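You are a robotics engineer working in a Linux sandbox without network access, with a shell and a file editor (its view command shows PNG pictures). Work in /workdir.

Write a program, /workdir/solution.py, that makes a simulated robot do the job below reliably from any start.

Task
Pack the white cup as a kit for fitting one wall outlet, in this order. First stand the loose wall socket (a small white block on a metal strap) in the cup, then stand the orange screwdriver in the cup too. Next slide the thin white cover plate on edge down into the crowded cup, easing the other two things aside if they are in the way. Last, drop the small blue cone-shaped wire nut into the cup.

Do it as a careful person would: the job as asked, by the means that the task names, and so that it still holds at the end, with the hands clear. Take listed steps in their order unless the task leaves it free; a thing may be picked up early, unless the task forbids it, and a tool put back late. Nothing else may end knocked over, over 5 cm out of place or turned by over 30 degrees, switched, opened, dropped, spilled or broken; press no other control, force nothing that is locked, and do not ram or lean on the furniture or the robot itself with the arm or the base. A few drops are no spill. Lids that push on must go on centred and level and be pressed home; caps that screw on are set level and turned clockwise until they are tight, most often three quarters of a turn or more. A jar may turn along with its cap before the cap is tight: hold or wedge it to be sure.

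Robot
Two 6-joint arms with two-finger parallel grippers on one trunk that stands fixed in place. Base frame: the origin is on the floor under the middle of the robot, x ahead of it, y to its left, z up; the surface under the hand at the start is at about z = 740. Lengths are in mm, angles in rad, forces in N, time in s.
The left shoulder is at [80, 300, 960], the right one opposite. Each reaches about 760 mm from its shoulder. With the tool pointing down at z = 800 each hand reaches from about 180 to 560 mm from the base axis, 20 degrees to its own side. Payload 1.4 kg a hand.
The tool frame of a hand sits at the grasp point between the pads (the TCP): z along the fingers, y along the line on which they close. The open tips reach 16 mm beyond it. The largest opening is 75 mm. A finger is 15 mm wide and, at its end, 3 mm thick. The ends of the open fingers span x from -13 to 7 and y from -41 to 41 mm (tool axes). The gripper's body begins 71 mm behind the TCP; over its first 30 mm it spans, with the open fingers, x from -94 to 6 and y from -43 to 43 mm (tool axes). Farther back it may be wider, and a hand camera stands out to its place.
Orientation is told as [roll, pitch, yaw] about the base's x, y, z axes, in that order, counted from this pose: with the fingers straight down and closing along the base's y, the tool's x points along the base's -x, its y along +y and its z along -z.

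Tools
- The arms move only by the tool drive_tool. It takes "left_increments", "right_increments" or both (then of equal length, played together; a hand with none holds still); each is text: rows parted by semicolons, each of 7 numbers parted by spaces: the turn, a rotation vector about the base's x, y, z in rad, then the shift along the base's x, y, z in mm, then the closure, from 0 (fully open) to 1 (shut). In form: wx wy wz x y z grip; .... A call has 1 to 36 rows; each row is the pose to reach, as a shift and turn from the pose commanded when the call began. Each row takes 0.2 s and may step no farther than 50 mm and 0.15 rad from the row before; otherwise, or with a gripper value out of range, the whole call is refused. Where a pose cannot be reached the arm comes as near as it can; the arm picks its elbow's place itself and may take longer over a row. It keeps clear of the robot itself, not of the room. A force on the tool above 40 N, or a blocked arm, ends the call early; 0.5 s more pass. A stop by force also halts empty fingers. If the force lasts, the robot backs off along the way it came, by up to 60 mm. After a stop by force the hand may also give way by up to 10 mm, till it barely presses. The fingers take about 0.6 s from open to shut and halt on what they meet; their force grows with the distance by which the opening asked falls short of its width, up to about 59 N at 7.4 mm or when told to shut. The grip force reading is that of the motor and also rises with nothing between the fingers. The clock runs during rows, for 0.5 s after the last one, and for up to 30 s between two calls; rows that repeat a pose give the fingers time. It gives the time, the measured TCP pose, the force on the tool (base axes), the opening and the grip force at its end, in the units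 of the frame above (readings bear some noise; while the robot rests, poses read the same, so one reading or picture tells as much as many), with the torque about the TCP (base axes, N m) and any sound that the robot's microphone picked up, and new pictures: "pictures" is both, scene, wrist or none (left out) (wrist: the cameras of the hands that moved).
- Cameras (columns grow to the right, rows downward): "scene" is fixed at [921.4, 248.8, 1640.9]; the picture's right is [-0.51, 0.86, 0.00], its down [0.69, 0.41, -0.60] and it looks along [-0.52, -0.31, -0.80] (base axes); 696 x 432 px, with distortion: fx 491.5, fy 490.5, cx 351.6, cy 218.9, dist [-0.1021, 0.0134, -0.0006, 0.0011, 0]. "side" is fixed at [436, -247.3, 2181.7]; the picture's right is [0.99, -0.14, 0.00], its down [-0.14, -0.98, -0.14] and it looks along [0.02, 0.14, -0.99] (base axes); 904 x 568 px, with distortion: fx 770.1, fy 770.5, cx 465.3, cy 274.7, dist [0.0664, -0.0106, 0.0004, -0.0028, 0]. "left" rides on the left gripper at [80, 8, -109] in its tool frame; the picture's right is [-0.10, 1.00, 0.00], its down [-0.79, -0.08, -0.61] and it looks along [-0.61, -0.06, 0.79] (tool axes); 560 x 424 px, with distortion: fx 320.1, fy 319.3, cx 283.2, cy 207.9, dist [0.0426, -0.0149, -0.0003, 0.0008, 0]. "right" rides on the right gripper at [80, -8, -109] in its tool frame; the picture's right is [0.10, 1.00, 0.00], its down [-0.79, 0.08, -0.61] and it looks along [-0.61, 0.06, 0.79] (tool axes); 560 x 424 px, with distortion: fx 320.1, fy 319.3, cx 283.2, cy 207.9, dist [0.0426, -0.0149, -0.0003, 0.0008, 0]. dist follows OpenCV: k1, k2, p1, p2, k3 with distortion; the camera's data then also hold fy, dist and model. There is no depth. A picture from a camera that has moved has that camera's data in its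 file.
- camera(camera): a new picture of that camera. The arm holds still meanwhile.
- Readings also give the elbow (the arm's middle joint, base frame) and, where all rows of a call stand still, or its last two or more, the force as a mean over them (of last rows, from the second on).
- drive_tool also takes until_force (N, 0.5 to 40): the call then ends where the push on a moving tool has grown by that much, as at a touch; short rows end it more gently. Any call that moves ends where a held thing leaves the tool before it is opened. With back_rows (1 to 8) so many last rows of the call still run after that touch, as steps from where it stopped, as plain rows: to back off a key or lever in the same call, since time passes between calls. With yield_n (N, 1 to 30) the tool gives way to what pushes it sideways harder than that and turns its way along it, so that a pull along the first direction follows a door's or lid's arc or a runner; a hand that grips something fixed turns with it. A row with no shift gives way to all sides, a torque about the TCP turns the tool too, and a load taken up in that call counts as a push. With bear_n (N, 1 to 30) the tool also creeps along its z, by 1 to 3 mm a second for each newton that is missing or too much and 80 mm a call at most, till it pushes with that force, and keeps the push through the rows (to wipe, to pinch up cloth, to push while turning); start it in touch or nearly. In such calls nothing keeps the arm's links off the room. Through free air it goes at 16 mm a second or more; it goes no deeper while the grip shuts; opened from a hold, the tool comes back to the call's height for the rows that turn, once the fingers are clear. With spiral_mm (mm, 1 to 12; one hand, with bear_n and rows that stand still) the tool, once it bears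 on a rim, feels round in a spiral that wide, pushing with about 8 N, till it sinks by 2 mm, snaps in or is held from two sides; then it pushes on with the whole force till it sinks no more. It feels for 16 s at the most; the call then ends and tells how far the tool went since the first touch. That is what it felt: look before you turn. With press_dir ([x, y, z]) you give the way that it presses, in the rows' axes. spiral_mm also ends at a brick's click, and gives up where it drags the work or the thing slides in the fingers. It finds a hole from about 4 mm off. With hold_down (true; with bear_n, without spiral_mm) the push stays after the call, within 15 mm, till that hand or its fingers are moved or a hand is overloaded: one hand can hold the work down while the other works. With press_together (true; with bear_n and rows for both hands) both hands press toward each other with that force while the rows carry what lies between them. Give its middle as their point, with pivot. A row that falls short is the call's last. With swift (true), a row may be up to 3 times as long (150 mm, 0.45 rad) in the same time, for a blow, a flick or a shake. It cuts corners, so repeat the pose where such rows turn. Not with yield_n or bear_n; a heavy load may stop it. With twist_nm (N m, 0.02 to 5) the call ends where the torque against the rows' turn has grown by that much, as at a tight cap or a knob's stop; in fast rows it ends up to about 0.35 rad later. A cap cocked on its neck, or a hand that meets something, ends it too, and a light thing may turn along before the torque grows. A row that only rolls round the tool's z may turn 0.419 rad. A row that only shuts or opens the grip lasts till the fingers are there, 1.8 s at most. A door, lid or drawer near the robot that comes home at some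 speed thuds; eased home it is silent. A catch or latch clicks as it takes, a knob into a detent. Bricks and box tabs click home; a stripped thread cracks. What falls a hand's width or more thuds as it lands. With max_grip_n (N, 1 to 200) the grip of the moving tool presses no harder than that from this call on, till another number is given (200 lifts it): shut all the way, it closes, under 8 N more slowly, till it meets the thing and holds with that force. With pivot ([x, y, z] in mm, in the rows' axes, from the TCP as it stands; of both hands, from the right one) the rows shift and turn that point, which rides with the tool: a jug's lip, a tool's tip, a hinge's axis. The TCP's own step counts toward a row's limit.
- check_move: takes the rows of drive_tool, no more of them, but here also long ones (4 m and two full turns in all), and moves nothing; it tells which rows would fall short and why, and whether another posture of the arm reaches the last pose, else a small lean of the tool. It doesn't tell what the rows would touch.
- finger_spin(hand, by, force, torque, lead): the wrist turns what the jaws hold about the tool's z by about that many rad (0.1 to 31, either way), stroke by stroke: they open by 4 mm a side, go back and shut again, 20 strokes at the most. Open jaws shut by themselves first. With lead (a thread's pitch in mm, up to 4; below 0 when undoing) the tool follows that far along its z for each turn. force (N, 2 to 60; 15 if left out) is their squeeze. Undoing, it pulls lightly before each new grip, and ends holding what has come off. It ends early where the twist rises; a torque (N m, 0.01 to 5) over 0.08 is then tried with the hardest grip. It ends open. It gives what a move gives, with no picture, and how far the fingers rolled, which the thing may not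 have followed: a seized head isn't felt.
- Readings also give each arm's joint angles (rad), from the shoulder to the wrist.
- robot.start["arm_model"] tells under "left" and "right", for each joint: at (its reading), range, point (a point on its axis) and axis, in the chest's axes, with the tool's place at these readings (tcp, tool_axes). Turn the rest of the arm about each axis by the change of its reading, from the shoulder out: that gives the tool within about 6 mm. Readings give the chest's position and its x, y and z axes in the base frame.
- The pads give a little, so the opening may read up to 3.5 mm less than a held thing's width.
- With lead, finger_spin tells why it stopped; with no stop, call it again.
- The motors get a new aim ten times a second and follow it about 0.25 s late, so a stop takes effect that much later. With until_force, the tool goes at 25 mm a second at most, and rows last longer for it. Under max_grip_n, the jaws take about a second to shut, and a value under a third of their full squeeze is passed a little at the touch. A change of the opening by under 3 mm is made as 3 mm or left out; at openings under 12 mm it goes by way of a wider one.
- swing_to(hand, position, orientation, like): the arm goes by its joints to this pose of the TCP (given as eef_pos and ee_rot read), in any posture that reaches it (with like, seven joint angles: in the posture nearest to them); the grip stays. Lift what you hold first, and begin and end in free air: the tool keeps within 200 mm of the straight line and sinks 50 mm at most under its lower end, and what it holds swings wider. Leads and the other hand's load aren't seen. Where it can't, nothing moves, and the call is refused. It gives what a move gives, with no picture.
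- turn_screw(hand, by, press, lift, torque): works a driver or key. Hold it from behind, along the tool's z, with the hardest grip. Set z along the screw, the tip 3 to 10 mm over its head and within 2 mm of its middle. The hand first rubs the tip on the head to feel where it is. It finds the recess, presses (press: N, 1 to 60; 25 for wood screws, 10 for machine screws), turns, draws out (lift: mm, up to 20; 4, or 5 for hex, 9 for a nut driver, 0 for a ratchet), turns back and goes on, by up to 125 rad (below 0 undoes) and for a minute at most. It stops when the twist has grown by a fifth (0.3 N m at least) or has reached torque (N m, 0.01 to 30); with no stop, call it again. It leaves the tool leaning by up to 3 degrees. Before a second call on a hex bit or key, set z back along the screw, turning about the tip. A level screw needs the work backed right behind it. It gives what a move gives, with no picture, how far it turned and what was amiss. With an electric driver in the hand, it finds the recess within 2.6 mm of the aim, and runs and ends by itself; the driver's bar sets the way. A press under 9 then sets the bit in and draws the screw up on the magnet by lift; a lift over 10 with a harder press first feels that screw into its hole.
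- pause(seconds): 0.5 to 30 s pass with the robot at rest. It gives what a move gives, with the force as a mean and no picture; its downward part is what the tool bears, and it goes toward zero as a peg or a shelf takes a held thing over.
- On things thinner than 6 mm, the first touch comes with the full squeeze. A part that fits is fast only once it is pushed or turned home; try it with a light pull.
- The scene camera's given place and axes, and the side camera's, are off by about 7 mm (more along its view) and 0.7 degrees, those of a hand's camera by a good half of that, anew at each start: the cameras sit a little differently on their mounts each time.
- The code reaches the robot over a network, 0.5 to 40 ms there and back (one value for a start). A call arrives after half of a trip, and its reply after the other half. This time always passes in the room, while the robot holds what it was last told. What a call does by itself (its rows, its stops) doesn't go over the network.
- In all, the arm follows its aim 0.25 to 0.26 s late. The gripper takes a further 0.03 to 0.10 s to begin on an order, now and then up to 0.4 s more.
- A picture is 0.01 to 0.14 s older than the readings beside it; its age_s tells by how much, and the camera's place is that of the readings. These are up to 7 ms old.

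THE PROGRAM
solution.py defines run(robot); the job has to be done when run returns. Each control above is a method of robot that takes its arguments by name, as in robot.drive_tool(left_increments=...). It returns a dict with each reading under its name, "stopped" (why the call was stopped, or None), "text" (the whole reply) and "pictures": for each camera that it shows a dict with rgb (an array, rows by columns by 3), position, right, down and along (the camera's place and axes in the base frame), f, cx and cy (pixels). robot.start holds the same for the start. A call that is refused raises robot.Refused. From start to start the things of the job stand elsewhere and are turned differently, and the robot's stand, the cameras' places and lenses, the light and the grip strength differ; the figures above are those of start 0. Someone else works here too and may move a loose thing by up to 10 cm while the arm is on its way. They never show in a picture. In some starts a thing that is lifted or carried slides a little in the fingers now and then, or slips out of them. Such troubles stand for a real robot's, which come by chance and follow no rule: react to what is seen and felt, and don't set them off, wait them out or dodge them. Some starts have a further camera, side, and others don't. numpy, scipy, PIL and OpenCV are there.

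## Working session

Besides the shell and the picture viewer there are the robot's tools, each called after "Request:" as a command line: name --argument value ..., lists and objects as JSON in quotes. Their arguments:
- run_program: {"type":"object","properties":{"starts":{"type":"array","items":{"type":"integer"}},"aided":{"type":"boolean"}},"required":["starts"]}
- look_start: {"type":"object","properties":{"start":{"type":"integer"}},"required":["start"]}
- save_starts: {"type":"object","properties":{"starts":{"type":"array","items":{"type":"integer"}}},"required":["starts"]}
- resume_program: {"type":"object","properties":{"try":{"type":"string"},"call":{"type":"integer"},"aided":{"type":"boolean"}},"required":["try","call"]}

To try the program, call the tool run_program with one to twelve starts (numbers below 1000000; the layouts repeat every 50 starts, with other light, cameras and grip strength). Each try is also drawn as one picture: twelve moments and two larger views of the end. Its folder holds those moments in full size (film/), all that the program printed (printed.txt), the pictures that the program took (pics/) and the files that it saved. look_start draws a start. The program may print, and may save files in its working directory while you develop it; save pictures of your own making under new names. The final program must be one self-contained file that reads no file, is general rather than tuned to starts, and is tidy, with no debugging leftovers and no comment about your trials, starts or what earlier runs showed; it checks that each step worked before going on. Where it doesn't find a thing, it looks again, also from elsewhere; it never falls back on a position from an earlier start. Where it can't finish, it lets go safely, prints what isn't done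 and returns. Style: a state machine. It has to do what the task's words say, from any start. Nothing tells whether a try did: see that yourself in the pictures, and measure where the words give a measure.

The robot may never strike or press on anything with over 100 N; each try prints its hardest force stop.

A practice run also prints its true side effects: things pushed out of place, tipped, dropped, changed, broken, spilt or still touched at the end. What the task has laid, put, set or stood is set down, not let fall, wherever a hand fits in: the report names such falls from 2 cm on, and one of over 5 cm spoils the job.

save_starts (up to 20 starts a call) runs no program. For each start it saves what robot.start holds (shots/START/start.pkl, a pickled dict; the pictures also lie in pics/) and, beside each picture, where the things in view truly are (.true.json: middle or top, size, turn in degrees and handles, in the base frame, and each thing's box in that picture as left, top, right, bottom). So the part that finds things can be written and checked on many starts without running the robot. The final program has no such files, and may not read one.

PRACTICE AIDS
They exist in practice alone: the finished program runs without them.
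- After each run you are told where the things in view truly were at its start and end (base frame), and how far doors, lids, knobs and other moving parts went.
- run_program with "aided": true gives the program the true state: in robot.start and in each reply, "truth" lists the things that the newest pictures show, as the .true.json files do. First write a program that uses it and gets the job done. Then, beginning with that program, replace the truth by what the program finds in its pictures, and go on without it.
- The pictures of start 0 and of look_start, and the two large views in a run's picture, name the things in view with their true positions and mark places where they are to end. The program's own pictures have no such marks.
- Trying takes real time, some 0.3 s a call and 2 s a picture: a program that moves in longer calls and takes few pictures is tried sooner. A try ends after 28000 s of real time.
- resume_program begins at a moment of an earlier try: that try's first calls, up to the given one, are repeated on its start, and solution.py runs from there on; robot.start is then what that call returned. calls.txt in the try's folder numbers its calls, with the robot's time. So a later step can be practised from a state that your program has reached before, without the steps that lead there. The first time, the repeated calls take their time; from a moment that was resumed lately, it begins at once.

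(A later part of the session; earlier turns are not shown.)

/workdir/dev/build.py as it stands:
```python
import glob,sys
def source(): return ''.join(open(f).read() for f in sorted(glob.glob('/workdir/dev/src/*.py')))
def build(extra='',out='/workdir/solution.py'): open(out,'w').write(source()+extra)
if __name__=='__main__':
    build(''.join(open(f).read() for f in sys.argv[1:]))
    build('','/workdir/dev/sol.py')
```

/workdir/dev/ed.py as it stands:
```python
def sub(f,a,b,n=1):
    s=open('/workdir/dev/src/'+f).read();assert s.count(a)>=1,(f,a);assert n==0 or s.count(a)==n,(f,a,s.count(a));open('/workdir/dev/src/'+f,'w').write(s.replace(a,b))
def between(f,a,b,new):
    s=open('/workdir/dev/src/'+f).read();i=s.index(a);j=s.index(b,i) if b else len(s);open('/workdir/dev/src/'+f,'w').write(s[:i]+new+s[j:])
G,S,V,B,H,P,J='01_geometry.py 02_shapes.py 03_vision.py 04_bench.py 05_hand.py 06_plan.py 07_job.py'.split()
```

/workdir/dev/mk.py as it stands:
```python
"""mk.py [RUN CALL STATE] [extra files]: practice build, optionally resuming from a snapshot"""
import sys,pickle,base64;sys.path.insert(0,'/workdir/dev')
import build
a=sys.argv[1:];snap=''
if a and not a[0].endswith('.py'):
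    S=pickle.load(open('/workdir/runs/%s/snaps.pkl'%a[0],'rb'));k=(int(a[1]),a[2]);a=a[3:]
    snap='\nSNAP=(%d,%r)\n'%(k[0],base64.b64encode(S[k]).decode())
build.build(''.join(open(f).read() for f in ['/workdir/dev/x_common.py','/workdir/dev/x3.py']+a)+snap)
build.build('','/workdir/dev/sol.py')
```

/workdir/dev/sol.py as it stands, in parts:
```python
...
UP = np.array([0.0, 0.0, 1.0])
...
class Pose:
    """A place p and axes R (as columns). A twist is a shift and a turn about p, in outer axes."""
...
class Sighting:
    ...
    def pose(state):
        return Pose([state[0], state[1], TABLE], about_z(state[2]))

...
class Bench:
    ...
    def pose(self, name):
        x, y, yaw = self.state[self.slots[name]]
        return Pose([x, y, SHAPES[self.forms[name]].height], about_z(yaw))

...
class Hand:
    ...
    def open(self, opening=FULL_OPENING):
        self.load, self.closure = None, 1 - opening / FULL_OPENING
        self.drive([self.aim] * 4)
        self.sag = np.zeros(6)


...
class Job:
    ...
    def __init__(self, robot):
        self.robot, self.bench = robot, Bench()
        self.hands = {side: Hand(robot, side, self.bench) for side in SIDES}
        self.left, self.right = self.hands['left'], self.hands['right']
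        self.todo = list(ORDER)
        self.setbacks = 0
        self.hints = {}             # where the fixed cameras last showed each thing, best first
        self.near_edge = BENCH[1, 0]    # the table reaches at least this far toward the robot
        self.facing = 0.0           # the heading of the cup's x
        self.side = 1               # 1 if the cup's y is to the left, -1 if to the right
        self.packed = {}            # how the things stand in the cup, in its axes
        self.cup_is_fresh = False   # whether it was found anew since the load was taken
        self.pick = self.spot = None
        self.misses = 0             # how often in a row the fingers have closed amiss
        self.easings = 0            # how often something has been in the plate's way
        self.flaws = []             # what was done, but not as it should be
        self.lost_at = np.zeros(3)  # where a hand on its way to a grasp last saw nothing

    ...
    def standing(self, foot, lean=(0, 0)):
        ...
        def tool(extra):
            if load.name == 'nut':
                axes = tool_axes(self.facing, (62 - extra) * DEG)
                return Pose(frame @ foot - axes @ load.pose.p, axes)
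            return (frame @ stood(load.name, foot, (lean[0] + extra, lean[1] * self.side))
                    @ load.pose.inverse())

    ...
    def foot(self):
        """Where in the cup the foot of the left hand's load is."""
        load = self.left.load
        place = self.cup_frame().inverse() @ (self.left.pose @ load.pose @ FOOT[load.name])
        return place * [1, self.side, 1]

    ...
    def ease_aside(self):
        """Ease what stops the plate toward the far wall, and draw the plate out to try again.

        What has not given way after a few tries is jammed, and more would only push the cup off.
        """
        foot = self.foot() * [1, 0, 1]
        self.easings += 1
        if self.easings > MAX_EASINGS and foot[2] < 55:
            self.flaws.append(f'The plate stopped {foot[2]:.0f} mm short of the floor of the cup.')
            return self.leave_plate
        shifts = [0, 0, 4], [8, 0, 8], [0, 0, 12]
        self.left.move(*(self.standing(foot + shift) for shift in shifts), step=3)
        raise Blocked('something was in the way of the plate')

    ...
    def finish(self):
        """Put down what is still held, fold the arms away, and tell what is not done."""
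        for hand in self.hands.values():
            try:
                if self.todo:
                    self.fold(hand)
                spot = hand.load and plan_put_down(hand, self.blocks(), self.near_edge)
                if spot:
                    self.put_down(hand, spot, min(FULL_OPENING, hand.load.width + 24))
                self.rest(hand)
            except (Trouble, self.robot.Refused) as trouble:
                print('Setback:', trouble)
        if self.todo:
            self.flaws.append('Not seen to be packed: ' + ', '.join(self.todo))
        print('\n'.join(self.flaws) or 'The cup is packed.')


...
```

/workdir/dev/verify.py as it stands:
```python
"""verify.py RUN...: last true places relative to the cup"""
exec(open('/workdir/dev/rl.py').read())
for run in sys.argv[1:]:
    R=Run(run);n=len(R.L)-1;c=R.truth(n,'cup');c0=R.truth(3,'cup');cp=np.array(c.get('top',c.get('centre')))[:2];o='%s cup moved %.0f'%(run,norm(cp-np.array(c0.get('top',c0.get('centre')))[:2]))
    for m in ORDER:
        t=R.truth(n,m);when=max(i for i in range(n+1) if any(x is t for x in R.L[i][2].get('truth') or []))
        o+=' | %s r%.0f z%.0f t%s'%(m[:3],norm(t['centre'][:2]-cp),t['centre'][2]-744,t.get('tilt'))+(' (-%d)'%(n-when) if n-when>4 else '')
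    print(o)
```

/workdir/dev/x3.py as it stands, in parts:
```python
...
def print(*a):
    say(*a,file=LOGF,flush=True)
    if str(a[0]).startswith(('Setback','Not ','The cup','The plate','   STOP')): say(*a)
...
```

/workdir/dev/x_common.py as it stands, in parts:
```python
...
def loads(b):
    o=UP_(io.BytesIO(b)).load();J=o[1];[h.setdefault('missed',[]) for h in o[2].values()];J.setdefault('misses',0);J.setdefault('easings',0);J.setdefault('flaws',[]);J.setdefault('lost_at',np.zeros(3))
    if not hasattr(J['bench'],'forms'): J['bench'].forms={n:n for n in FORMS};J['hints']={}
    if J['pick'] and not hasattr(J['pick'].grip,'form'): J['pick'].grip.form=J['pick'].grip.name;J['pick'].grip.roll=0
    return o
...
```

Request:
run_program --starts '[8004,8109,8218,8323,8427,8533,8640,8747]' --aided true

```text
start 8004: the program ran to its end; ended at 365 s after 201 calls; force stops 0; side effects: none; picture: runs/070_start8004/film.png
truly, at the start (base frame, mm): unfitted wall receptacle middle [424.0, 350.0, 752.0], turned -94.0 degrees; cross screwdriver middle [348.0, -294.0, 755.0], turned 24.0 degrees; outlet cover plate middle [289.0, 11.0, 743.0], turned 172.0 degrees; wire nut middle [398.0, 301.0, 752.0], turned 50.0 degrees; brush cup middle [448.0, 171.0, 795.0], turned -66.0 degrees; laser level switch middle [524.0, -439.0, 841.0], turned to -0.0 degrees (shut 0.0, open 44.0); pendulum lock middle [489.0, -440.0, 787.0], turned to -0.0 degrees (shut 0.0, open 44.0); laser level middle [530.0, -450.0, 787.0], turned -75.0 degrees; wire nut middle [604.0, 324.0, 755.0], turned -97.0 degrees; wire nut middle [632.0, 292.0, 755.0], turned -87.0 degrees; wire nut middle [604.0, 419.0, 755.0], turned -180.0 degrees; flagging tape middle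 [410.0, -58.0, 755.0], turned -90.0 degrees; wire nut middle [632.0, 388.0, 755.0], turned -175.0 degrees; wire nut middle [632.0, 419.0, 755.0], turned -88.0 degrees; wire nut middle [660.0, 261.0, 755.0], turned -171.0 degrees; wire nut middle [660.0, 356.0, 755.0], turned -173.0 degrees
truly, at the end (base frame, mm): unfitted wall receptacle middle [478.0, 163.0, 796.0], turned -109.0 degrees; cross screwdriver middle [462.0, 156.0, 835.0], turned 76.0 degrees; outlet cover plate middle [445.0, 174.0, 801.0], turned -104.0 degrees; wire nut middle [478.0, 193.0, 756.0], turned -37.0 degrees; laser level switch middle [524.0, -439.0, 841.0], turned to -0.0 degrees (shut 0.0, open 44.0); pendulum lock middle [489.0, -440.0, 787.0], turned to -0.0 degrees (shut 0.0, open 44.0); laser level middle [530.0, -450.0, 787.0], turned -75.0 degrees; brush cup middle [457.0, 171.0, 795.0], turned -69.0 degrees; stud finder middle [370.0, -630.0, 756.0], turned 70.0 degrees; stud finder switch middle [355.0, -670.0, 778.0], turned to -0.0 degrees (shut 0.0, open 44.0); wire nut middle [604.0, 324.0, 755.0], turned -97.0 degrees; wire nut middle [604.0, 419.0, 755.0], turned -180.0 degrees; flagging tape middle [410.0, -58.0, 755.0], turned -90.0 degrees; nine-volt battery middle [600.0, 500.0, 748.0], turned -77.0 degrees; wire nut middle [632.0, 388.0, 755.0], turned -175.0 degrees; wire nut middle [632.0, 419.0, 755.0], turned -88.0 degrees
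truly, parts that move: laser level switch turns from 0 (shut) to 44 (open) degrees: -0 at the start, -0 to -0 on the way, -0 at the end; pendulum lock turns from 0 (shut) to 44 (open) degrees: -0 at the start, -0 to -0 on the way, -0 at the end; stud finder switch turns from 0 (shut) to 44 (open) degrees: -0 at the start, -0 to -0 on the way, -0 at the end; voltage pen switch turns from 0 (shut) to 44 (open) degrees: -0 at the start, -0 to -0 on the way, -0 at the end; battery cover turns from 0 (shut) to 110 (open) degrees: -0 at the start, -0 to -0 on the way, -0 at the end
   STOP 72 stopped in row 12 (right hand): the held thing left the tool; the commanded pose is now the measured one
Setback: the screwdriver slipped out of the right hand
The cup is packed.

start 8109: the program ran to its end; ended at 309 s after 178 calls; force stops 0; side effects: none; picture: runs/070_start8109/film.png
truly, at the start (base frame, mm): unfitted wall receptacle middle [297.0, 400.0, 752.0], turned 48.0 degrees; wash cup top [608.0, 188.0, 744.0], turned -154.0 degrees; cross screwdriver middle [350.0, -265.0, 755.0], turned 135.0 degrees; outlet cover plate middle [302.0, 151.0, 743.0], turned -61.0 degrees; wire nut middle [512.0, 258.0, 752.0], turned -108.0 degrees; pendulum lock middle [489.0, -340.0, 787.0], turned to -0.0 degrees (shut 0.0, open 44.0); laser level switch middle [524.0, -339.0, 841.0], turned to -0.0 degrees (shut 0.0, open 44.0); laser level middle [530.0, -350.0, 787.0], turned -75.0 degrees; brush cup middle [608.0, 188.0, 795.0], turned -154.0 degrees; stud finder middle [370.0, -530.0, 756.0], turned 70.0 degrees; wire nut middle [604.0, 424.0, 755.0], turned -97.0 degrees; wire nut middle [632.0, 392.0, 755.0], turned -87.0 degrees; electrical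 box middle [530.0, -530.0, 775.0], turned -40.0 degrees; stud finder switch middle [355.0, -570.0, 778.0], turned to -0.0 degrees (shut 0.0, open 44.0); wire nut middle [660.0, 361.0, 755.0], turned -171.0 degrees; flagging tape middle [410.0, 18.0, 755.0], turned -90.0 degrees
truly, at the end (base frame, mm): unfitted wall receptacle middle [639.0, 182.0, 796.0], turned 73.0 degrees; wash cup top [618.0, 188.0, 744.0], turned -158.0 degrees; cross screwdriver middle [623.0, 171.0, 833.0], turned 77.0 degrees; outlet cover plate middle [606.0, 190.0, 801.0], turned -99.0 degrees; wire nut middle [627.0, 219.0, 783.0], turned -11.0 degrees; laser level switch middle [524.0, -339.0, 841.0], turned to -0.0 degrees (shut 0.0, open 44.0); pendulum lock middle [489.0, -340.0, 787.0], turned to -0.0 degrees (shut 0.0, open 44.0); stud finder middle [370.0, -530.0, 756.0], turned 70.0 degrees; stud finder switch middle [355.0, -570.0, 778.0], turned to -0.0 degrees (shut 0.0, open 44.0); laser level middle [530.0, -350.0, 787.0], turned -75.0 degrees; electrical box middle [530.0, -530.0, 775.0], turned -40.0 degrees; wire nut middle [604.0, 424.0, 755.0], turned -97.0 degrees; wire nut middle [632.0, 392.0, 755.0], turned -87.0 degrees; brush cup middle [618.0, 188.0, 795.0], turned -158.0 degrees; wire nut middle [604.0, 519.0, 755.0], turned -180.0 degrees; wire nut middle [632.0, 488.0, 755.0], turned -175.0 degrees
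truly, parts that move: pendulum lock turns from 0 (shut) to 44 (open) degrees: -0 at the start, -0 to -0 on the way, -0 at the end; laser level switch turns from 0 (shut) to 44 (open) degrees: -0 at the start, -0 to -0 on the way, -0 at the end; stud finder switch turns from 0 (shut) to 44 (open) degrees: -0 at the start, -0 to -0 on the way, -0 at the end; voltage pen switch turns from 0 (shut) to 44 (open) degrees: -0 at the start, -0 to -0 on the way, -0 at the end; label dial turns from 0 (shut) to 120 (open) degrees: 0 at the start, 0 to 0 on the way, 0 at the end; print button slides from 0 (shut) to 3 (open) mm: -0 at the start, -0 to -0 on the way, -0 at the end
   STOP 58 stopped in row 5 (right hand): the held thing left the tool; the commanded pose is now the measured one
Setback: the screwdriver slipped out of the right hand
The cup is packed.

start 8218: the program ran to its end; ended at 403 s after 230 calls; force stops 0; side effects: none; picture: runs/070_start8218/film.png
truly, at the start (base frame, mm): unfitted wall receptacle middle [443.0, 379.0, 752.0], turned 101.0 degrees; wash cup top [538.0, 46.0, 744.0], turned -159.0 degrees; cross screwdriver middle [348.0, -326.0, 755.0], turned 117.0 degrees; outlet cover plate middle [401.0, 50.0, 743.0], turned 28.0 degrees; wire nut middle [373.0, 208.0, 752.0], turned -84.0 degrees; pendulum lock middle [539.0, -340.0, 787.0], turned to -0.0 degrees (shut 0.0, open 44.0); laser level switch middle [574.0, -339.0, 841.0], turned to -0.0 degrees (shut 0.0, open 44.0); flagging tape middle [460.0, -142.0, 755.0], turned -90.0 degrees; laser level middle [580.0, -350.0, 787.0], turned -75.0 degrees; stud finder middle [420.0, -530.0, 756.0], turned 70.0 degrees; stud finder switch middle [405.0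, -570.0, 778.0], turned to -0.0 degrees (shut 0.0, open 44.0); brush cup middle [538.0, 46.0, 795.0], turned -159.0 degrees; wire nut middle [654.0, 424.0, 755.0], turned -97.0 degrees; electrical box middle [580.0, -530.0, 775.0], turned -40.0 degrees; wire nut middle [682.0, 392.0, 755.0], turned -87.0 degrees; wire nut middle [710.0, 361.0, 755.0], turned -171.0 degrees
truly, at the end (base frame, mm): unfitted wall receptacle middle [560.0, 30.0, 796.0], turned 60.0 degrees; wash cup top [542.0, 42.0, 744.0], turned -156.0 degrees; cross screwdriver middle [552.0, 52.0, 835.0], turned -126.0 degrees; outlet cover plate middle [530.0, 48.0, 801.0], turned 62.0 degrees; wire nut middle [531.0, 18.0, 791.0], turned -116.0 degrees; stud finder middle [420.0, -530.0, 756.0], turned 70.0 degrees; stud finder switch middle [405.0, -570.0, 778.0], turned to -0.0 degrees (shut 0.0, open 44.0); laser level switch middle [574.0, -339.0, 841.0], turned to -0.0 degrees (shut 0.0, open 44.0); pendulum lock middle [539.0, -340.0, 787.0], turned to -0.0 degrees (shut 0.0, open 44.0); laser level middle [580.0, -350.0, 787.0], turned -75.0 degrees; flagging tape middle [460.0, -142.0, 755.0], turned -90.0 degrees; electrical box middle [580.0, -530.0, 775.0], turned -40.0 degrees; wire nut middle [654.0, 424.0, 755.0], turned -97.0 degrees
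truly, parts that move: pendulum lock turns from 0 (shut) to 44 (open) degrees: -0 at the start, -0 to -0 on the way, -0 at the end; laser level switch turns from 0 (shut) to 44 (open) degrees: -0 at the start, -0 to -0 on the way, -0 at the end; stud finder switch turns from 0 (shut) to 44 (open) degrees: -0 at the start, -0 to -0 on the way, -0 at the end; voltage pen switch turns from 0 (shut) to 44 (open) degrees: -0 at the start, -0 to -0 on the way, -0 at the end; print button slides from 0 (shut) to 3 (open) mm: -0 at the start, -0 to -0 on the way, -0 at the end
   STOP 72 stopped in row 5 (right hand): the held thing left the tool; the commanded pose is now the measured one
Setback: the screwdriver slipped out of the right hand
The cup is packed.

start 8323: the program ran to its end; ended at 296 s after 161 calls; force stops 0; side effects: none; picture: runs/070_start8323/film.png
truly, at the start (base frame, mm): unfitted wall receptacle middle [340.0, 413.0, 752.0], turned -2.0 degrees; wash cup top [534.0, 83.0, 744.0], turned -123.0 degrees; cross screwdriver middle [376.0, -110.0, 755.0], turned 12.0 degrees; outlet cover plate middle [295.0, 262.0, 743.0], turned 24.0 degrees; wire nut middle [444.0, 380.0, 752.0], turned -128.0 degrees; laser level middle [530.0, -400.0, 787.0], turned -75.0 degrees; wire nut middle [604.0, 374.0, 755.0], turned -97.0 degrees; wire nut middle [632.0, 342.0, 755.0], turned -87.0 degrees; brush cup middle [534.0, 83.0, 795.0], turned -123.0 degrees; flagging tape middle [410.0, 38.0, 755.0], turned -90.0 degrees; wire nut middle [660.0, 311.0, 755.0], turned -171.0 degrees; wire nut middle [604.0, 469.0, 755.0], turned -180.0 degrees; wire nut middle [632.0, 438.0, 755.0], turned -175.0 degrees; stud finder middle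 [370.0, -580.0, 756.0], turned 70.0 degrees; parts tray middle [660.0, 390.0, 754.0], turned -90.0 degrees; wire nut middle [660.0, 406.0, 755.0], turned -173.0 degrees
truly, at the end (base frame, mm): unfitted wall receptacle middle [560.0, 71.0, 796.0], turned -115.0 degrees; wash cup top [540.0, 81.0, 744.0], turned -122.0 degrees; cross screwdriver middle [556.0, 90.0, 833.0], turned -118.0 degrees; outlet cover plate middle [534.0, 86.0, 803.0], turned 66.0 degrees; wire nut middle [522.0, 98.0, 757.0], turned -157.0 degrees; laser level switch middle [524.0, -389.0, 841.0], turned to -0.0 degrees (shut 0.0, open 44.0); pendulum lock middle [489.0, -390.0, 787.0], turned to -0.0 degrees (shut 0.0, open 44.0); laser level middle [530.0, -400.0, 787.0], turned -75.0 degrees; stud finder middle [370.0, -580.0, 756.0], turned 70.0 degrees; stud finder switch middle [355.0, -620.0, 778.0], turned to -0.0 degrees (shut 0.0, open 44.0); electrical box middle [530.0, -580.0, 775.0], turned -40.0 degrees; wire nut middle [604.0, 374.0, 755.0], turned -97.0 degrees; wire nut middle [604.0, 469.0, 755.0], turned -180.0 degrees; wire nut middle [632.0, 342.0, 755.0], turned -87.0 degrees; wire nut middle [632.0, 438.0, 755.0], turned -175.0 degrees; flagging tape middle [410.0, 38.0, 755.0], turned -90.0 degrees
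truly, parts that move: voltage pen switch turns from 0 (shut) to 44 (open) degrees: -0 at the start, -0 to -0 on the way, -0 at the end; print button slides from 0 (shut) to 3 (open) mm: -0 at the start, -0 to -0 on the way, -0 at the end; label dial turns from 0 (shut) to 120 (open) degrees: 0 at the start, 0 to 0 on the way, 0 at the end; laser level switch turns from 0 (shut) to 44 (open) degrees: -0 at the start, -0 to -0 on the way, -0 at the end; pendulum lock turns from 0 (shut) to 44 (open) degrees: -0 at the start, -0 to -0 on the way, -0 at the end; stud finder switch turns from 0 (shut) to 44 (open) degrees: -0 at the start, -0 to -0 on the way, -0 at the end
The cup is packed.

start 8427: the program ran to its end; ended at 332 s after 186 calls; force stops 0; side effects: none; picture: runs/070_start8427/film.png
truly, at the start (base frame, mm): unfitted wall receptacle middle [339.0, 69.0, 752.0], turned -109.0 degrees; cross screwdriver middle [393.0, -353.0, 755.0], turned -168.0 degrees; outlet cover plate middle [356.0, -87.0, 743.0], turned -6.0 degrees; wire nut middle [387.0, 165.0, 752.0], turned 116.0 degrees; flagging tape middle [460.0, -220.0, 755.0], turned -90.0 degrees; pendulum lock middle [539.0, -390.0, 787.0], turned to -0.0 degrees (shut 0.0, open 44.0); laser level switch middle [574.0, -389.0, 841.0], turned to -0.0 degrees (shut 0.0, open 44.0); laser level middle [580.0, -400.0, 787.0], turned -75.0 degrees; wire nut middle [654.0, 374.0, 755.0], turned -97.0 degrees; brush cup middle [625.0, -124.0, 795.0], turned 64.0 degrees; stud finder middle [420.0, -580.0, 756.0], turned 70.0 degrees; wire nut middle [682.0, 342.0, 755.0], turned -87.0 degrees; stud finder switch middle [405.0, -620.0, 778.0], turned to -0.0 degrees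 (shut 0.0, open 44.0); wire nut middle [710.0, 311.0, 755.0], turned -171.0 degrees; electrical box middle [580.0, -580.0, 775.0], turned -40.0 degrees; parts tray middle [710.0, 390.0, 754.0], turned -90.0 degrees
truly, at the end (base frame, mm): unfitted wall receptacle middle [648.0, -139.0, 795.0], turned -125.0 degrees; wash cup top [629.0, -128.0, 744.0], turned 67.0 degrees; cross screwdriver middle [646.0, -120.0, 833.0], turned -128.0 degrees; outlet cover plate middle [620.0, -119.0, 801.0], turned -131.0 degrees; wire nut middle [619.0, -151.0, 795.0], turned 167.0 degrees; laser level switch middle [574.0, -389.0, 841.0], turned to -0.0 degrees (shut 0.0, open 44.0); pendulum lock middle [539.0, -390.0, 787.0], turned to -0.0 degrees (shut 0.0, open 44.0); flagging tape middle [460.0, -220.0, 755.0], turned -90.0 degrees; stud finder middle [420.0, -580.0, 756.0], turned 70.0 degrees; laser level middle [580.0, -400.0, 787.0], turned -75.0 degrees; stud finder switch middle [405.0, -620.0, 778.0], turned to -0.0 degrees (shut 0.0, open 44.0); electrical box middle [580.0, -580.0, 775.0], turned -40.0 degrees
truly, parts that move: pendulum lock turns from 0 (shut) to 44 (open) degrees: -0 at the start, -0 to -0 on the way, -0 at the end; laser level switch turns from 0 (shut) to 44 (open) degrees: -0 at the start, -0 to -0 on the way, -0 at the end; stud finder switch turns from 0 (shut) to 44 (open) degrees: -0 at the start, -0 to -0 on the way, -0 at the end; voltage pen switch turns from 0 (shut) to 44 (open) degrees: -0 at the start, -0 to -0 on the way, -0 at the end; print button slides from 0 (shut) to 3 (open) mm: -0 at the start, -0 to -0 on the way, -0 at the end; label dial turns from 0 (shut) to 120 (open) degrees: 0 at the start, 0 to 0 on the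 way, 0 at the end
The cup is packed.

start 8533: the program ran to its end; ended at 350 s after 202 calls; force stops 0; side effects: none; picture: runs/070_start8533/film.png
truly, at the start (base frame, mm): unfitted wall receptacle middle [628.0, 365.0, 752.0], turned 151.0 degrees; wash cup top [672.0, 43.0, 744.0], turned -107.0 degrees; cross screwdriver middle [532.0, -282.0, 755.0], turned 170.0 degrees; outlet cover plate middle [500.0, 16.0, 743.0], turned 43.0 degrees; wire nut middle [489.0, 192.0, 752.0], turned 41.0 degrees; pendulum lock middle [589.0, -390.0, 787.0], turned to -0.0 degrees (shut 0.0, open 44.0); laser level switch middle [624.0, -389.0, 841.0], turned to -0.0 degrees (shut 0.0, open 44.0); flagging tape middle [568.0, -140.0, 755.0], turned -90.0 degrees; laser level middle [630.0, -400.0, 787.0], turned -75.0 degrees; stud finder middle [470.0, -580.0, 756.0], turned 70.0 degrees; stud finder switch middle [455.0, -620.0, 778.0], turned to -0.0 degrees (shut 0.0, open 44.0); electrical box middle [630.0, -580.0, 775.0], turned -40.0 degrees; nine-volt battery middle [700.0, 550.0, 748.0], turned -77.0 degrees; wire nut middle [704.0, 469.0, 755.0], turned -180.0 degrees; battery cover middle [716.0, 660.0, 778.0], turned to -0.0 degrees (shut 0.0, open 110.0)
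truly, at the end (base frame, mm): unfitted wall receptacle middle [702.0, 32.0, 796.0], turned -114.0 degrees; wash cup top [682.0, 41.0, 744.0], turned -102.0 degrees; cross screwdriver middle [695.0, 52.0, 833.0], turned -113.0 degrees; outlet cover plate middle [670.0, 46.0, 801.0], turned -114.0 degrees; pendulum lock middle [589.0, -390.0, 787.0], turned to -0.0 degrees (shut 0.0, open 44.0); laser level switch middle [624.0, -389.0, 841.0], turned to -0.0 degrees (shut 0.0, open 44.0); stud finder middle [470.0, -580.0, 756.0], turned 70.0 degrees; stud finder switch middle [455.0, -620.0, 778.0], turned to -0.0 degrees (shut 0.0, open 44.0); laser level middle [630.0, -400.0, 787.0], turned -75.0 degrees; flagging tape middle [568.0, -140.0, 755.0], turned -90.0 degrees
truly, parts that move: pendulum lock turns from 0 (shut) to 44 (open) degrees: -0 at the start, -0 to -0 on the way, -0 at the end; laser level switch turns from 0 (shut) to 44 (open) degrees: -0 at the start, -0 to -0 on the way, -0 at the end; stud finder switch turns from 0 (shut) to 44 (open) degrees: -0 at the start, -0 to -0 on the way, -0 at the end; battery cover turns from 0 (shut) to 110 (open) degrees: -0 at the start, -0 to -0 on the way, -0 at the end; voltage pen switch turns from 0 (shut) to 44 (open) degrees: -0 at the start, -0 to -0 on the way, -0 at the end; print button slides from 0 (shut) to 3 (open) mm: -0 at the start, -0 to -0 on the way, -0 at the end; label dial turns from 0 (shut) to 120 (open) degrees: 0 at the start, 0 to 0 on the way, 0 at the end
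   STOP 162 stopped in row 8 (left hand): the held thing left the tool; the commanded pose is now the measured one
Setback: the nut slipped out of the left hand
The cup is packed.

start 8640: the program ran to its end; ended at 304 s after 194 calls; force stops 0; side effects: none; picture: runs/070_start8640/film.png
truly, at the start (base frame, mm): unfitted wall receptacle middle [556.0, 185.0, 752.0], turned 52.0 degrees; wash cup top [649.0, -63.0, 744.0], turned 159.0 degrees; cross screwdriver middle [377.0, -385.0, 755.0], turned 33.0 degrees; outlet cover plate middle [504.0, 31.0, 743.0], turned -58.0 degrees; wire nut middle [603.0, 71.0, 752.0], turned -16.0 degrees; pendulum lock middle [539.0, -390.0, 787.0], turned to -0.0 degrees (shut 0.0, open 44.0); laser level switch middle [574.0, -389.0, 841.0], turned to -0.0 degrees (shut 0.0, open 44.0); laser level middle [580.0, -400.0, 787.0], turned -75.0 degrees; flagging tape middle [510.0, -140.0, 755.0], turned -90.0 degrees; wire nut middle [654.0, 374.0, 755.0], turned -97.0 degrees; stud finder middle [420.0, -580.0, 756.0], turned 70.0 degrees; wire nut middle [682.0, 342.0, 755.0], turned -87.0 degrees; wire nut middle [654.0, 469.0, 755.0], turned -180.0 degrees; stud finder switch middle [405.0, -620.0, 778.0], turned to -0.0 degrees (shut 0.0, open 44.0); wire nut middle [710.0, 311.0, 755.0], turned -171.0 degrees; wire nut middle [682.0, 438.0, 755.0], turned -175.0 degrees
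truly, at the end (base frame, mm): unfitted wall receptacle middle [670.0, -71.0, 795.0], turned 58.0 degrees; wash cup top [652.0, -62.0, 744.0], turned 157.0 degrees; cross screwdriver middle [652.0, -81.0, 833.0], turned 59.0 degrees; outlet cover plate middle [641.0, -57.0, 801.0], turned 61.0 degrees; laser level switch middle [574.0, -389.0, 841.0], turned to -0.0 degrees (shut 0.0, open 44.0); pendulum lock middle [539.0, -390.0, 787.0], turned to -0.0 degrees (shut 0.0, open 44.0); stud finder middle [420.0, -580.0, 756.0], turned 70.0 degrees; laser level middle [580.0, -400.0, 787.0], turned -75.0 degrees; stud finder switch middle [405.0, -620.0, 778.0], turned to -0.0 degrees (shut 0.0, open 44.0); flagging tape middle [510.0, -140.0, 755.0], turned -90.0 degrees; electrical box middle [580.0, -580.0, 775.0], turned -40.0 degrees; wire nut middle [654.0, 374.0, 755.0], turned -97.0 degrees; wire nut middle [654.0, 469.0, 755.0], turned -180.0 degrees
truly, parts that move: pendulum lock turns from 0 (shut) to 44 (open) degrees: -0 at the start, -0 to -0 on the way, -0 at the end; laser level switch turns from 0 (shut) to 44 (open) degrees: -0 at the start, -0 to -0 on the way, -0 at the end; stud finder switch turns from 0 (shut) to 44 (open) degrees: -0 at the start, -0 to -0 on the way, -0 at the end; voltage pen switch turns from 0 (shut) to 44 (open) degrees: -0 at the start, -0 to -0 on the way, -0 at the end; print button slides from 0 (shut) to 3 (open) mm: -0 at the start, -0 to -0 on the way, -0 at the end; label dial turns from 0 (shut) to 120 (open) degrees: 0 at the start, 0 to 0 on the way, 0 at the end
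The cup is packed.

start 8747: the program ran to its end; ended at 362 s after 194 calls; force stops 0; side effects: none; picture: runs/070_start8747/film.png
truly, at the start (base frame, mm): unfitted wall receptacle middle [372.0, 277.0, 752.0], turned 138.0 degrees; wash cup top [419.0, 141.0, 744.0], turned -178.0 degrees; cross screwdriver middle [360.0, -291.0, 755.0], turned 85.0 degrees; outlet cover plate middle [304.0, 9.0, 743.0], turned -173.0 degrees; wire nut middle [267.0, 209.0, 752.0], turned 36.0 degrees; brush cup middle [419.0, 141.0, 795.0], turned -178.0 degrees; pendulum lock middle [489.0, -440.0, 787.0], turned to -0.0 degrees (shut 0.0, open 44.0); laser level middle [530.0, -450.0, 787.0], turned -75.0 degrees; flagging tape middle [410.0, -101.0, 755.0], turned -90.0 degrees; wire nut middle [604.0, 324.0, 755.0], turned -97.0 degrees; wire nut middle [632.0, 292.0, 755.0], turned -87.0 degrees; wire nut middle [604.0, 419.0, 755.0], turned -180.0 degrees; wire nut middle [632.0, 388.0, 755.0], turned -175.0 degrees; wire nut middle [632.0, 419.0, 755.0], turned -88.0 degrees; wire nut middle [660.0, 261.0, 755.0], turned -171.0 degrees; wire nut middle [660.0, 356.0, 755.0], turned -173.0 degrees
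truly, at the end (base frame, mm): unfitted wall receptacle middle [449.0, 128.0, 796.0], turned 68.0 degrees; wash cup top [428.0, 136.0, 744.0], turned -176.0 degrees; cross screwdriver middle [443.0, 147.0, 833.0], turned -113.0 degrees; outlet cover plate middle [417.0, 140.0, 801.0], turned -114.0 degrees; laser level switch middle [524.0, -439.0, 841.0], turned to -0.0 degrees (shut 0.0, open 44.0); pendulum lock middle [489.0, -440.0, 787.0], turned to -0.0 degrees (shut 0.0, open 44.0); laser level middle [530.0, -450.0, 787.0], turned -75.0 degrees; brush cup middle [428.0, 136.0, 795.0], turned -176.0 degrees; stud finder middle [370.0, -630.0, 756.0], turned 70.0 degrees; flagging tape middle [410.0, -101.0, 755.0], turned -90.0 degrees; stud finder switch middle [355.0, -670.0, 778.0], turned to -0.0 degrees (shut 0.0, open 44.0); wire nut middle [604.0, 324.0, 755.0], turned -97.0 degrees; wire nut middle [604.0, 419.0, 755.0], turned -180.0 degrees; nine-volt battery middle [600.0, 500.0, 748.0], turned -77.0 degrees; wire nut middle [632.0, 388.0, 755.0], turned -175.0 degrees; wire nut middle [632.0, 419.0, 755.0], turned -88.0 degrees
truly, parts that move: pendulum lock turns from 0 (shut) to 44 (open) degrees: -0 at the start, -0 to -0 on the way, -0 at the end; stud finder switch turns from 0 (shut) to 44 (open) degrees: -0 at the start, -0 to -0 on the way, -0 at the end; voltage pen switch turns from 0 (shut) to 44 (open) degrees: -0 at the start, -0 to -0 on the way, -0 at the end; laser level switch turns from 0 (shut) to 44 (open) degrees: -0 at the start, -0 to -0 on the way, -0 at the end
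Setback: the socket is not seen where it was
The cup is packed.
```

```bash
cd /workdir; python3 dev/verify.py $(ls runs | grep ^070); for r in runs/070*; do echo $r; grep -h "meet\|STOP" $r/trace.txt | cut -c1-170; done; grep -A14 "STOP" runs/070_start8004/trace.txt | cut -c1-200; grep -B6 -A22 "STOP" runs/070_start8533/trace.txt | cut -c1-200
```

```text
070_start8004 cup moved 9 | soc r22 z52 t87 | scr r16 z91 t69 | pla r12 z57 t98 | nut r30 z12 t141
070_start8109 cup moved 10 | soc r22 z52 t87 | scr r18 z89 t91 | pla r12 z57 t97 | nut r32 z39 t12
070_start8218 cup moved 6 | soc r22 z52 t86 | scr r14 z91 t58 | pla r13 z57 t96 | nut r26 z47 t55
070_start8323 cup moved 6 | soc r22 z52 t87 | scr r18 z89 t95 | pla r8 z59 t90 | nut r25 z13 t61
070_start8427 cup moved 6 | soc r22 z51 t86 | scr r19 z89 t93 | pla r13 z57 t97 | nut r25 z51 t83
070_start8533 cup moved 10 | soc r22 z52 t86 | scr r17 z89 t86 | pla r13 z57 t96 | nut r29 z13 t178
070_start8640 cup moved 3 | soc r20 z51 t85 | scr r19 z89 t92 | pla r12 z57 t97 | nut r30 z12 t180
070_start8747 cup moved 10 | soc r22 z52 t87 | scr r19 z89 t92 | pla r12 z57 t97 | nut r28 z12 t0
runs/070_start8004
   STOP 72 stopped in row 12 (right hand): the held thing left the tool; the commanded pose is now the measured one
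      #94 meet 0.70/0.83 [ 3.2  1.5 -1.4] [-0.3  4.7  1.1] est c [32.3  3.6 81.9] slant 79.9 TRUE c [32.7  3.7 86.2] slant 75.0
      #96 meet 0.61/0.78 [-0.9  0.4  2.2] [ 0.  -0.7  0.1] est c [53.3  0.2 50.3] slant 75.2 TRUE c [54.3 -0.2 52.4] slant 70.9
runs/070_start8109
   STOP 58 stopped in row 5 (right hand): the held thing left the tool; the commanded pose is now the measured one
      #79 meet 0.57/0.81 [-2.  -4.4 13.1] [-0.1 -2.8 -0.5] est c [32.4 -3.8 95.2] slant 73.3 TRUE c [42.1 -6.2 86.4] slant 74.7
      #81 meet 0.55/0.78 [ 0.7  0.  -4.9] [ 0.1  1.3 -0.3] est c [55.9  2.7 41.9] slant 77.5 TRUE c [64.2  0.4 38.6] slant 76.6
runs/070_start8218
   STOP 72 stopped in row 5 (right hand): the held thing left the tool; the commanded pose is now the measured one
      #99 meet 0.55/0.81 [ 2.3 -4.1 25.7] [-0.  -0.8 -0.2] est c [ 33.7  -1.3 106. ] slant 75.2 TRUE c [45.5 -7.  90.8] slant 74.3
      #101 meet 0.54/0.78 [-4.8 -0.4  6.6] [  0.3 -12.   -0.7] est c [52.5  1.2 52.8] slant 64.4 TRUE c [68.7 -4.3 30.7] slant 75.3
runs/070_start8323
      #58 meet 0.62/0.83 [-10.5   3.7  12.1] [-0.2  4.1  0.7] est c [19.9  3.3 92. ] slant 80.2 TRUE c [27.2 -1.9 83.6] slant 75.5
      #60 meet 0.61/0.78 [ 3.2  1.3 -4.5] [ 0.1 -1.8  0.2] est c [55.7 -0.1 41.7] slant 74.4 TRUE c [60.2 -6.7 38.4] slant 71.4
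runs/070_start8427
      #70 meet 0.50/0.83 [ 0.7  0.9 11.1] [0.  0.6 1. ] est c [30.   1.6 83.6] slant 84.4 TRUE c [37.4 -3.  78.5] slant 82.2
      #72 meet 0.55/0.78 [ 1.8  0.5 -5.7] [0.2 2.1 0.4] est c [54.4  1.4 32.3] slant 86.1 TRUE c [60.  -3.9 33. ] slant 81.9
runs/070_start8533
      #67 meet 0.46/0.81 [ 4.8 -1.9  3.8] [-0.1  3.2  1.1] est c [35.6  0.  81.4] slant 83.4 TRUE c [38.   4.4 83.4] slant 79.5
      #69 meet 0.47/0.78 [0.  0.1 1.7] [ 0.   5.4 -0.7] est c [53.6  1.8 46.2] slant 85.6 TRUE c [56.   6.  46.6] slant 76.1
   STOP 162 stopped in row 8 (left hand): the held thing left the tool; the commanded pose is now the measured one
runs/070_start8640
      #78 meet 0.64/0.81 [1.2 3.2 2.1] [ 0.2  1.7 -5.1] est c [34.3  1.5 73.3] slant 85.7 TRUE c [40.4 -3.9 69.6] slant 82.4
      #80 meet 0.55/0.78 [ 2.1  0.1 -7.3] [0.2 5.8 0.5] est c [59.1 -0.6 30.2] slant 90.0 TRUE c [63.6 -5.7 34. ] slant 81.0
runs/070_start8747
      #69 meet 0.51/0.83 [-1.2  0.4  4.5] [-0.3  1.6  1.6] est c [27.4 -0.4 84.8] slant 77.3 TRUE c [34.4 -1.7 85.3] slant 74.4
      #71 meet 0.56/0.78 [-0.4 -0.   1.8] [-0.2 -2.1 -0.4] est c [51.7  1.4 48.6] slant 73.9 TRUE c [59.  -0.1 47.5] slant 73.2
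   STOP 72 stopped in row 12 (right hand): the held thing left the tool; the commanded pose is now the measured one
Setback: the screwdriver slipped out of the right hand
 72   131s recover screwdriver
 75   136s locate screwdriver
      #77 see screwdriver 0.67/1.00  pre [19.9 10.  -6.8] err [1.7 1.2]
      #77 see plate 0.91/1.00  pre [-4.1  9.3  2. ] err [-1.1  3. ]
 77   140s choose screwdriver
      #77 choose 1.28 ('right', array([-7., -0.,  4.]), 90) None
 77   140s approach screwdriver
      #79 see screwdriver 0.84/0.69  pre [-6.5 -7.  -1.2] err [-2.1 -4.3]
 79   144s grasp screwdriver
      #81 see screwdriver 0.82/0.73  pre [-1.  -1.4 -0.8] err [-2.5 -4.9]
      #87 at grasp off [ 0.5  0.5 -1.1] z 1.1 [1.2, 1.0, 2.1]
      #88 gripped 26.7 40.4
 89   155s hand_over screwdriver
      #154 see nut 0.77/1.00  pre [-0.6 -0.4  0. ] err [-0.8  2.4]
154   267s grasp nut
      #157 see nut 0.82/1.00  pre [ 0.1 -1.6  0. ] err [-0.9  1.8]
      #159 at grasp off [ 1.5 -1.1 -0.6] z -0.4 [-1.3, 0.5, 1.5]
      #160 gripped 14.6 16.6
161   279s carry nut
   STOP 162 stopped in row 8 (left hand): the held thing left the tool; the commanded pose is now the measured one
Setback: the nut slipped out of the left hand
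162   281s recover nut
165   288s inspect nut
      #167 see cup 0.65/0.94  pre [-0.3  0.3  0.4] err [ 1.1 -0.9]
      #167 see cup 0.65/0.94  pre [-0.8  0.3  0.4] err [ 1.1 -0.9]
      #167 inspect None cup err [ 1.4 -0.4]  | nut [-270  -46    2] t101 | pla [-13   0  57] t96 | scr [ 8 15 89] t86 h[  8  43 138] b90 | soc [22  0 52] t86
167   292s survey nut
170   297s locate nut
      #172 see nut on its side 0.78/1.00  pre [-3.3 -4.  -5. ] err [1.5 1.7]
172   302s choose nut
      #172 choose 1.37 ('left', array([-4.,  0., 12.]), 75) None
172   302s approach nut
      #174 see nut on its side 0.68/1.00  pre [0.6 0.3 0. ] err [1.9 1.8]
174   306s grasp nut
      #176 see nut on its side 0.67/1.00  pre [0.3 0.2 0. ] err [2.  1.9]
      #179 at grasp off [0.2 1.7 1.8] z -1.7 [-6.0, 1.1, 3.2]
      #180 gripped 19.4 17.0
181   316s carry nut
184   324s align nut
      #186 see cup 0.55/0.93  pre [ 3.5  2.1 -2.2] err [ 1.  -1.2]
      #192 hover foot [-12 -14 143] mid [-12 -14 143] cup err [ 1.4 -0.7]  | nut [-12 -13 139] t178 | pla [-13   0  57] t96 | scr [ 8 15 89] t86 h[  8  43 138] b90 | soc [22  0 52] t86
192   335s drop_nut nut
```

```bash
cd /workdir; grep -v "see \|watch\|hover\|at grasp" runs/066_start6090/trace.txt | cut -c1-200 | tail -32; cat dev/e_a.py; python3 - <<'E'
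import pickle
print([k for k in pickle.load(open('/workdir/runs/066_start6090/snaps.pkl','rb'))][:60])
E
tail -3 runs/066_start6090/calls.txt
```

```text
 43    77s stand_socket socket
      #7 h-1 foot [-7  2  2] mid [ 7  2 53] cup err [2.9 1. ]  | soc [ 5  5 54] t82
      #7 down foot [-7  2  2] mid [ 7  2 53] cup err [2.9 1. ]  | soc [ 5  5 54] t82
 53    90s inspect socket
      #12 inspect 0.44/0.20 mid [ 9.  4. 37.] lean [33.  4.] cup err [ 2.2 -1.1]  | soc [ 5  2 36] t50
 55    92s locate screwdriver
 58   100s choose screwdriver
      #15 choose 1.27 ('right', array([-7., -0.,  4.]), 90) None
 58   100s approach screwdriver
 60   104s grasp screwdriver
      #23 gripped 26.6 49.9
 67   112s hand_over screwdriver
      #28 meet 0.66/0.83 [-0.1  3.8  0.5] [ 0.1  3.  -0.4] est c [30.8  2.7 71.9] slant 87.1 TRUE c [32.6 -2.4 71.2] slant 83.3
      #30 meet 0.61/0.78 [-1.  -1.3 -0.6] [0.1 0.1 0.1] est c [52.6 -3.1 36.8] slant 84.6 TRUE c [54.5 -7.9 36.6] slant 80.8
      #33 gripped 31.7 50.1
 79   141s carry screwdriver
 84   150s align screwdriver
 89   158s stand_screwdriver screwdriver
      #48 a foot [-26   1 110] mid [-23   1 212] cup err [1.6 1.4]  | scr [-21  -1 209] t88 h[-23  -1 265] b-175 | soc [ 5  2 36] t50
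      #50 a foot [-31  -1  29] mid [-24  -1 131] cup err [3. 1.]  | scr [-22   1 127] t90 h[-21   0 184] b-59 | soc [ 5  1 36] t49
      #51 a foot [-33  -1  14] mid [-26  -1 116] cup err [3. 1.]  | scr [-22   0 113] t90 h[-23   0 169] b-149 | soc [ 5  1 36] t49
      #52 a foot [-31  -2   8] mid [-24  -2 109] cup err [1.6 1.4]  | scr [-23   1 107] t90 h[-23   0 163] b-104 | soc [ 4  0 36] t49
      #53 a foot [-24   0   7] mid [-21   0 109] cup err [-5.9  0.3]  | scr [-27   0 107] t88 h[-29   0 163] b-175 | soc [ 4  0 36] t49
      #54 a foot [-16   0   7] mid [-17   0 109] cup err [-14.   0.]  | scr [-31   0 107] t86 h[-35   0 163] b-175 | soc [ 4  0 36] t49
      #55 a foot [-6  1  7] mid [ -8   1 109] cup err [-23.4   0.1]  | scr [-31   0 107] t85 h[-36   0 163] b175 | soc [ 4  0 36] t49
      #56 a foot [0 1 7] mid [ -5   1 109] cup err [-29.2   0.1]  | scr [-34   0 106] t84 h[-41   0 163] b-175 | soc [ 4  0 36] t49
      #57 a foot [ 9 -1  8] mid [  2  -1 109] cup err [-37.8   0.7]  | scr [-36   1 107] t83 h[-44   0 163] b-178 | soc [ 4  0 36] t50
      #58 a foot [16  0  7] mid [  8   1 109] cup err [-44.2   1.5]  | scr [-36   1 107] t82 h[-45   1 162] b-175 | soc [ 4  0 37] t51
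      #59 a foot [-6  1  8] mid [ -7   1 110] cup err [-23.9   1. ]  | scr [-32   2 106] t86 h[-36   1 163] b-163 | soc [ 4  0 36] t49

def _ss(s):
    s.left.move(s.standing((3, -1, 80), (1, 0)), step=10)
    s.left.settle(s.standing((-6, -2, 16), (8, 0)), 1.5, step=10)
    s.lower(*(((-8, -2, z), (8, 0)) for z in (9, -1)), step=3)
    return s.let_go(30, (10, 22), (60, 50))
TJob.stand_socket=_ss
def _sd(s):
    s.left.settle(s.standing((-26, 0, 110),(2,0)), 1.5,step=12);s.trace('a',s.left)
    s.left.settle(s.standing((-31, 0, 30),(4,0)), 1.5,step=12);s.trace('a',s.left)
    for p,l in (((-33,0,14),4),((-33,0,5),4),((-26,0,3),2),((-18,0,3),0),((-10,0,3),0),((-2,0,3),-2),((6,0,3),-3),((12,0,3),-3),((-10,0,10),0)):
        s.left.move(s.standing(p,(l,0)),step=3);s.trace('a',s.left)
    s.todo=[];s.finish=lambda:None
TJob.stand_screwdriver=_sd
[(43, 'stand_socket'), (53, 'inspect'), (55, 'locate'), (58, 'choose'), (58, 'approach'), (60, 'grasp'), (67, 'hand_over'), (79, 'carry'), (84, 'align'), (89, 'stand_screwdriver')]
100 171.0 s drive_tool
101 172.1 s drive_tool
102 173.7 s drive_tool
```

```bash
cd /workdir; python3 - <<'E'
exec(open('dev/ed.py').read())
sub(J,"            self.flaws.append(f'The plate stopped {foot[2]:.0f} mm short of the floor of the cup.')\n","            self.proud = foot[2]\n")
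sub(J,"        self.flaws = []             # what was done, but not as it should be\n","        self.proud = 0.0            # how far over the cup's floor the plate had to be left\n")
sub(J,'''        if self.todo:
            self.flaws.append('Not seen to be packed: ' + ', '.join(self.todo))
        print('\\n'.join(self.flaws) or 'The cup is packed.')''','''        if self.proud:
            print(f'The plate is in the cup, but {self.proud:.0f} mm short of its floor.')
        if self.todo:
            print('Not seen to be packed: ' + ', '.join(self.todo))
        elif not self.proud:
            print('The cup is packed.')''')
sub(J,"return Pose(frame @ foot - axes @ load.pose.p, axes)","return Pose(frame @ (foot + UP * self.proud) - axes @ load.pose.p, axes)")
s=open('dev/x_common.py').read().replace("J.setdefault('flaws',[]);","J.setdefault('proud',0.0);");open('dev/x_common.py','w').write(s)
E
python3 dev/mk.py 066_start6090 89 stand_screwdriver
```

```text
(no output)
```

Request:
resume_program --try "066_start6090" --call 89 --aided true

```text
start 6090: the program ran to its end; ended at 443 s after 167 calls; force stops 0; side effects: none; picture: runs/071_start6090/film.png
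truly, at the start (base frame, mm): unfitted wall receptacle middle [556.0, 185.0, 752.0], turned 52.0 degrees; wash cup top [649.0, -63.0, 744.0], turned 159.0 degrees; cross screwdriver middle [377.0, -385.0, 755.0], turned 33.0 degrees; outlet cover plate middle [504.0, 31.0, 743.0], turned -58.0 degrees; wire nut middle [603.0, 71.0, 752.0], turned -16.0 degrees; laser level switch middle [574.0, -389.0, 841.0], turned to -0.0 degrees (shut 0.0, open 44.0); laser level middle [580.0, -400.0, 787.0], turned -75.0 degrees; flagging tape middle [510.0, -140.0, 755.0], turned -90.0 degrees; wire nut middle [654.0, 374.0, 755.0], turned -97.0 degrees; stud finder middle [420.0, -580.0, 756.0], turned 70.0 degrees; wire nut middle [682.0, 342.0, 755.0], turned -87.0 degrees; stud finder switch middle [405.0, -620.0, 778.0], turned to -0.0 degrees (shut 0.0, open 44.0); wire nut middle [654.0, 469.0, 755.0], turned -180.0 degrees; wire nut middle [710.0, 311.0, 755.0], turned -171.0 degrees; wire nut middle [682.0, 438.0, 755.0], turned -175.0 degrees; electrical box middle [580.0, -580.0, 775.0], turned -40.0 degrees
truly, at the end (base frame, mm): unfitted wall receptacle middle [647.0, -54.0, 783.0], turned 74.0 degrees; wash cup top [642.0, -48.0, 744.0], turned 165.0 degrees; cross screwdriver middle [646.0, -70.0, 836.0], turned 107.0 degrees; outlet cover plate middle [626.0, -39.0, 852.0], turned 62.0 degrees; wire nut middle [647.0, -41.0, 809.0], turned 28.0 degrees; laser level switch middle [574.0, -389.0, 841.0], turned to -0.0 degrees (shut 0.0, open 44.0); pendulum lock middle [539.0, -390.0, 787.0], turned to -0.0 degrees (shut 0.0, open 44.0); stud finder middle [420.0, -580.0, 756.0], turned 70.0 degrees; laser level middle [580.0, -400.0, 787.0], turned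 -75.0 degrees; stud finder switch middle [405.0, -620.0, 778.0], turned to -0.0 degrees (shut 0.0, open 44.0); flagging tape middle [510.0, -140.0, 755.0], turned -90.0 degrees; electrical box middle [580.0, -580.0, 775.0], turned -40.0 degrees; wire nut middle [654.0, 374.0, 755.0], turned -97.0 degrees; wire nut middle [654.0, 469.0, 755.0], turned -180.0 degrees
truly, parts that move: laser level switch turns from 0 (shut) to 44 (open) degrees: -0 at the start, -0 to -0 on the way, -0 at the end; stud finder switch turns from 0 (shut) to 44 (open) degrees: -0 at the start, -0 to -0 on the way, -0 at the end; voltage pen switch turns from 0 (shut) to 44 (open) degrees: -0 at the start, -0 to -0 on the way, -0 at the end; pendulum lock turns from 0 (shut) to 44 (open) degrees: -0 at the start, -0 to -0 on the way, -0 at the end; print button slides from 0 (shut) to 3 (open) mm: -0 at the start, -0 to -0 on the way, -0 at the end; label dial turns from 0 (shut) to 120 (open) degrees: 0 at the start, 0 to 0 on the way, 0 at the end; label printer switch turns from 0 (shut) to 44 (open) degrees: 0 at the start, 0 to 0 on the way, 0 at the end
Setback: something was in the way of the plate
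Setback: something was in the way of the plate
Setback: something was in the way of the plate
The plate is in the cup, but 52 mm short of its floor.
```

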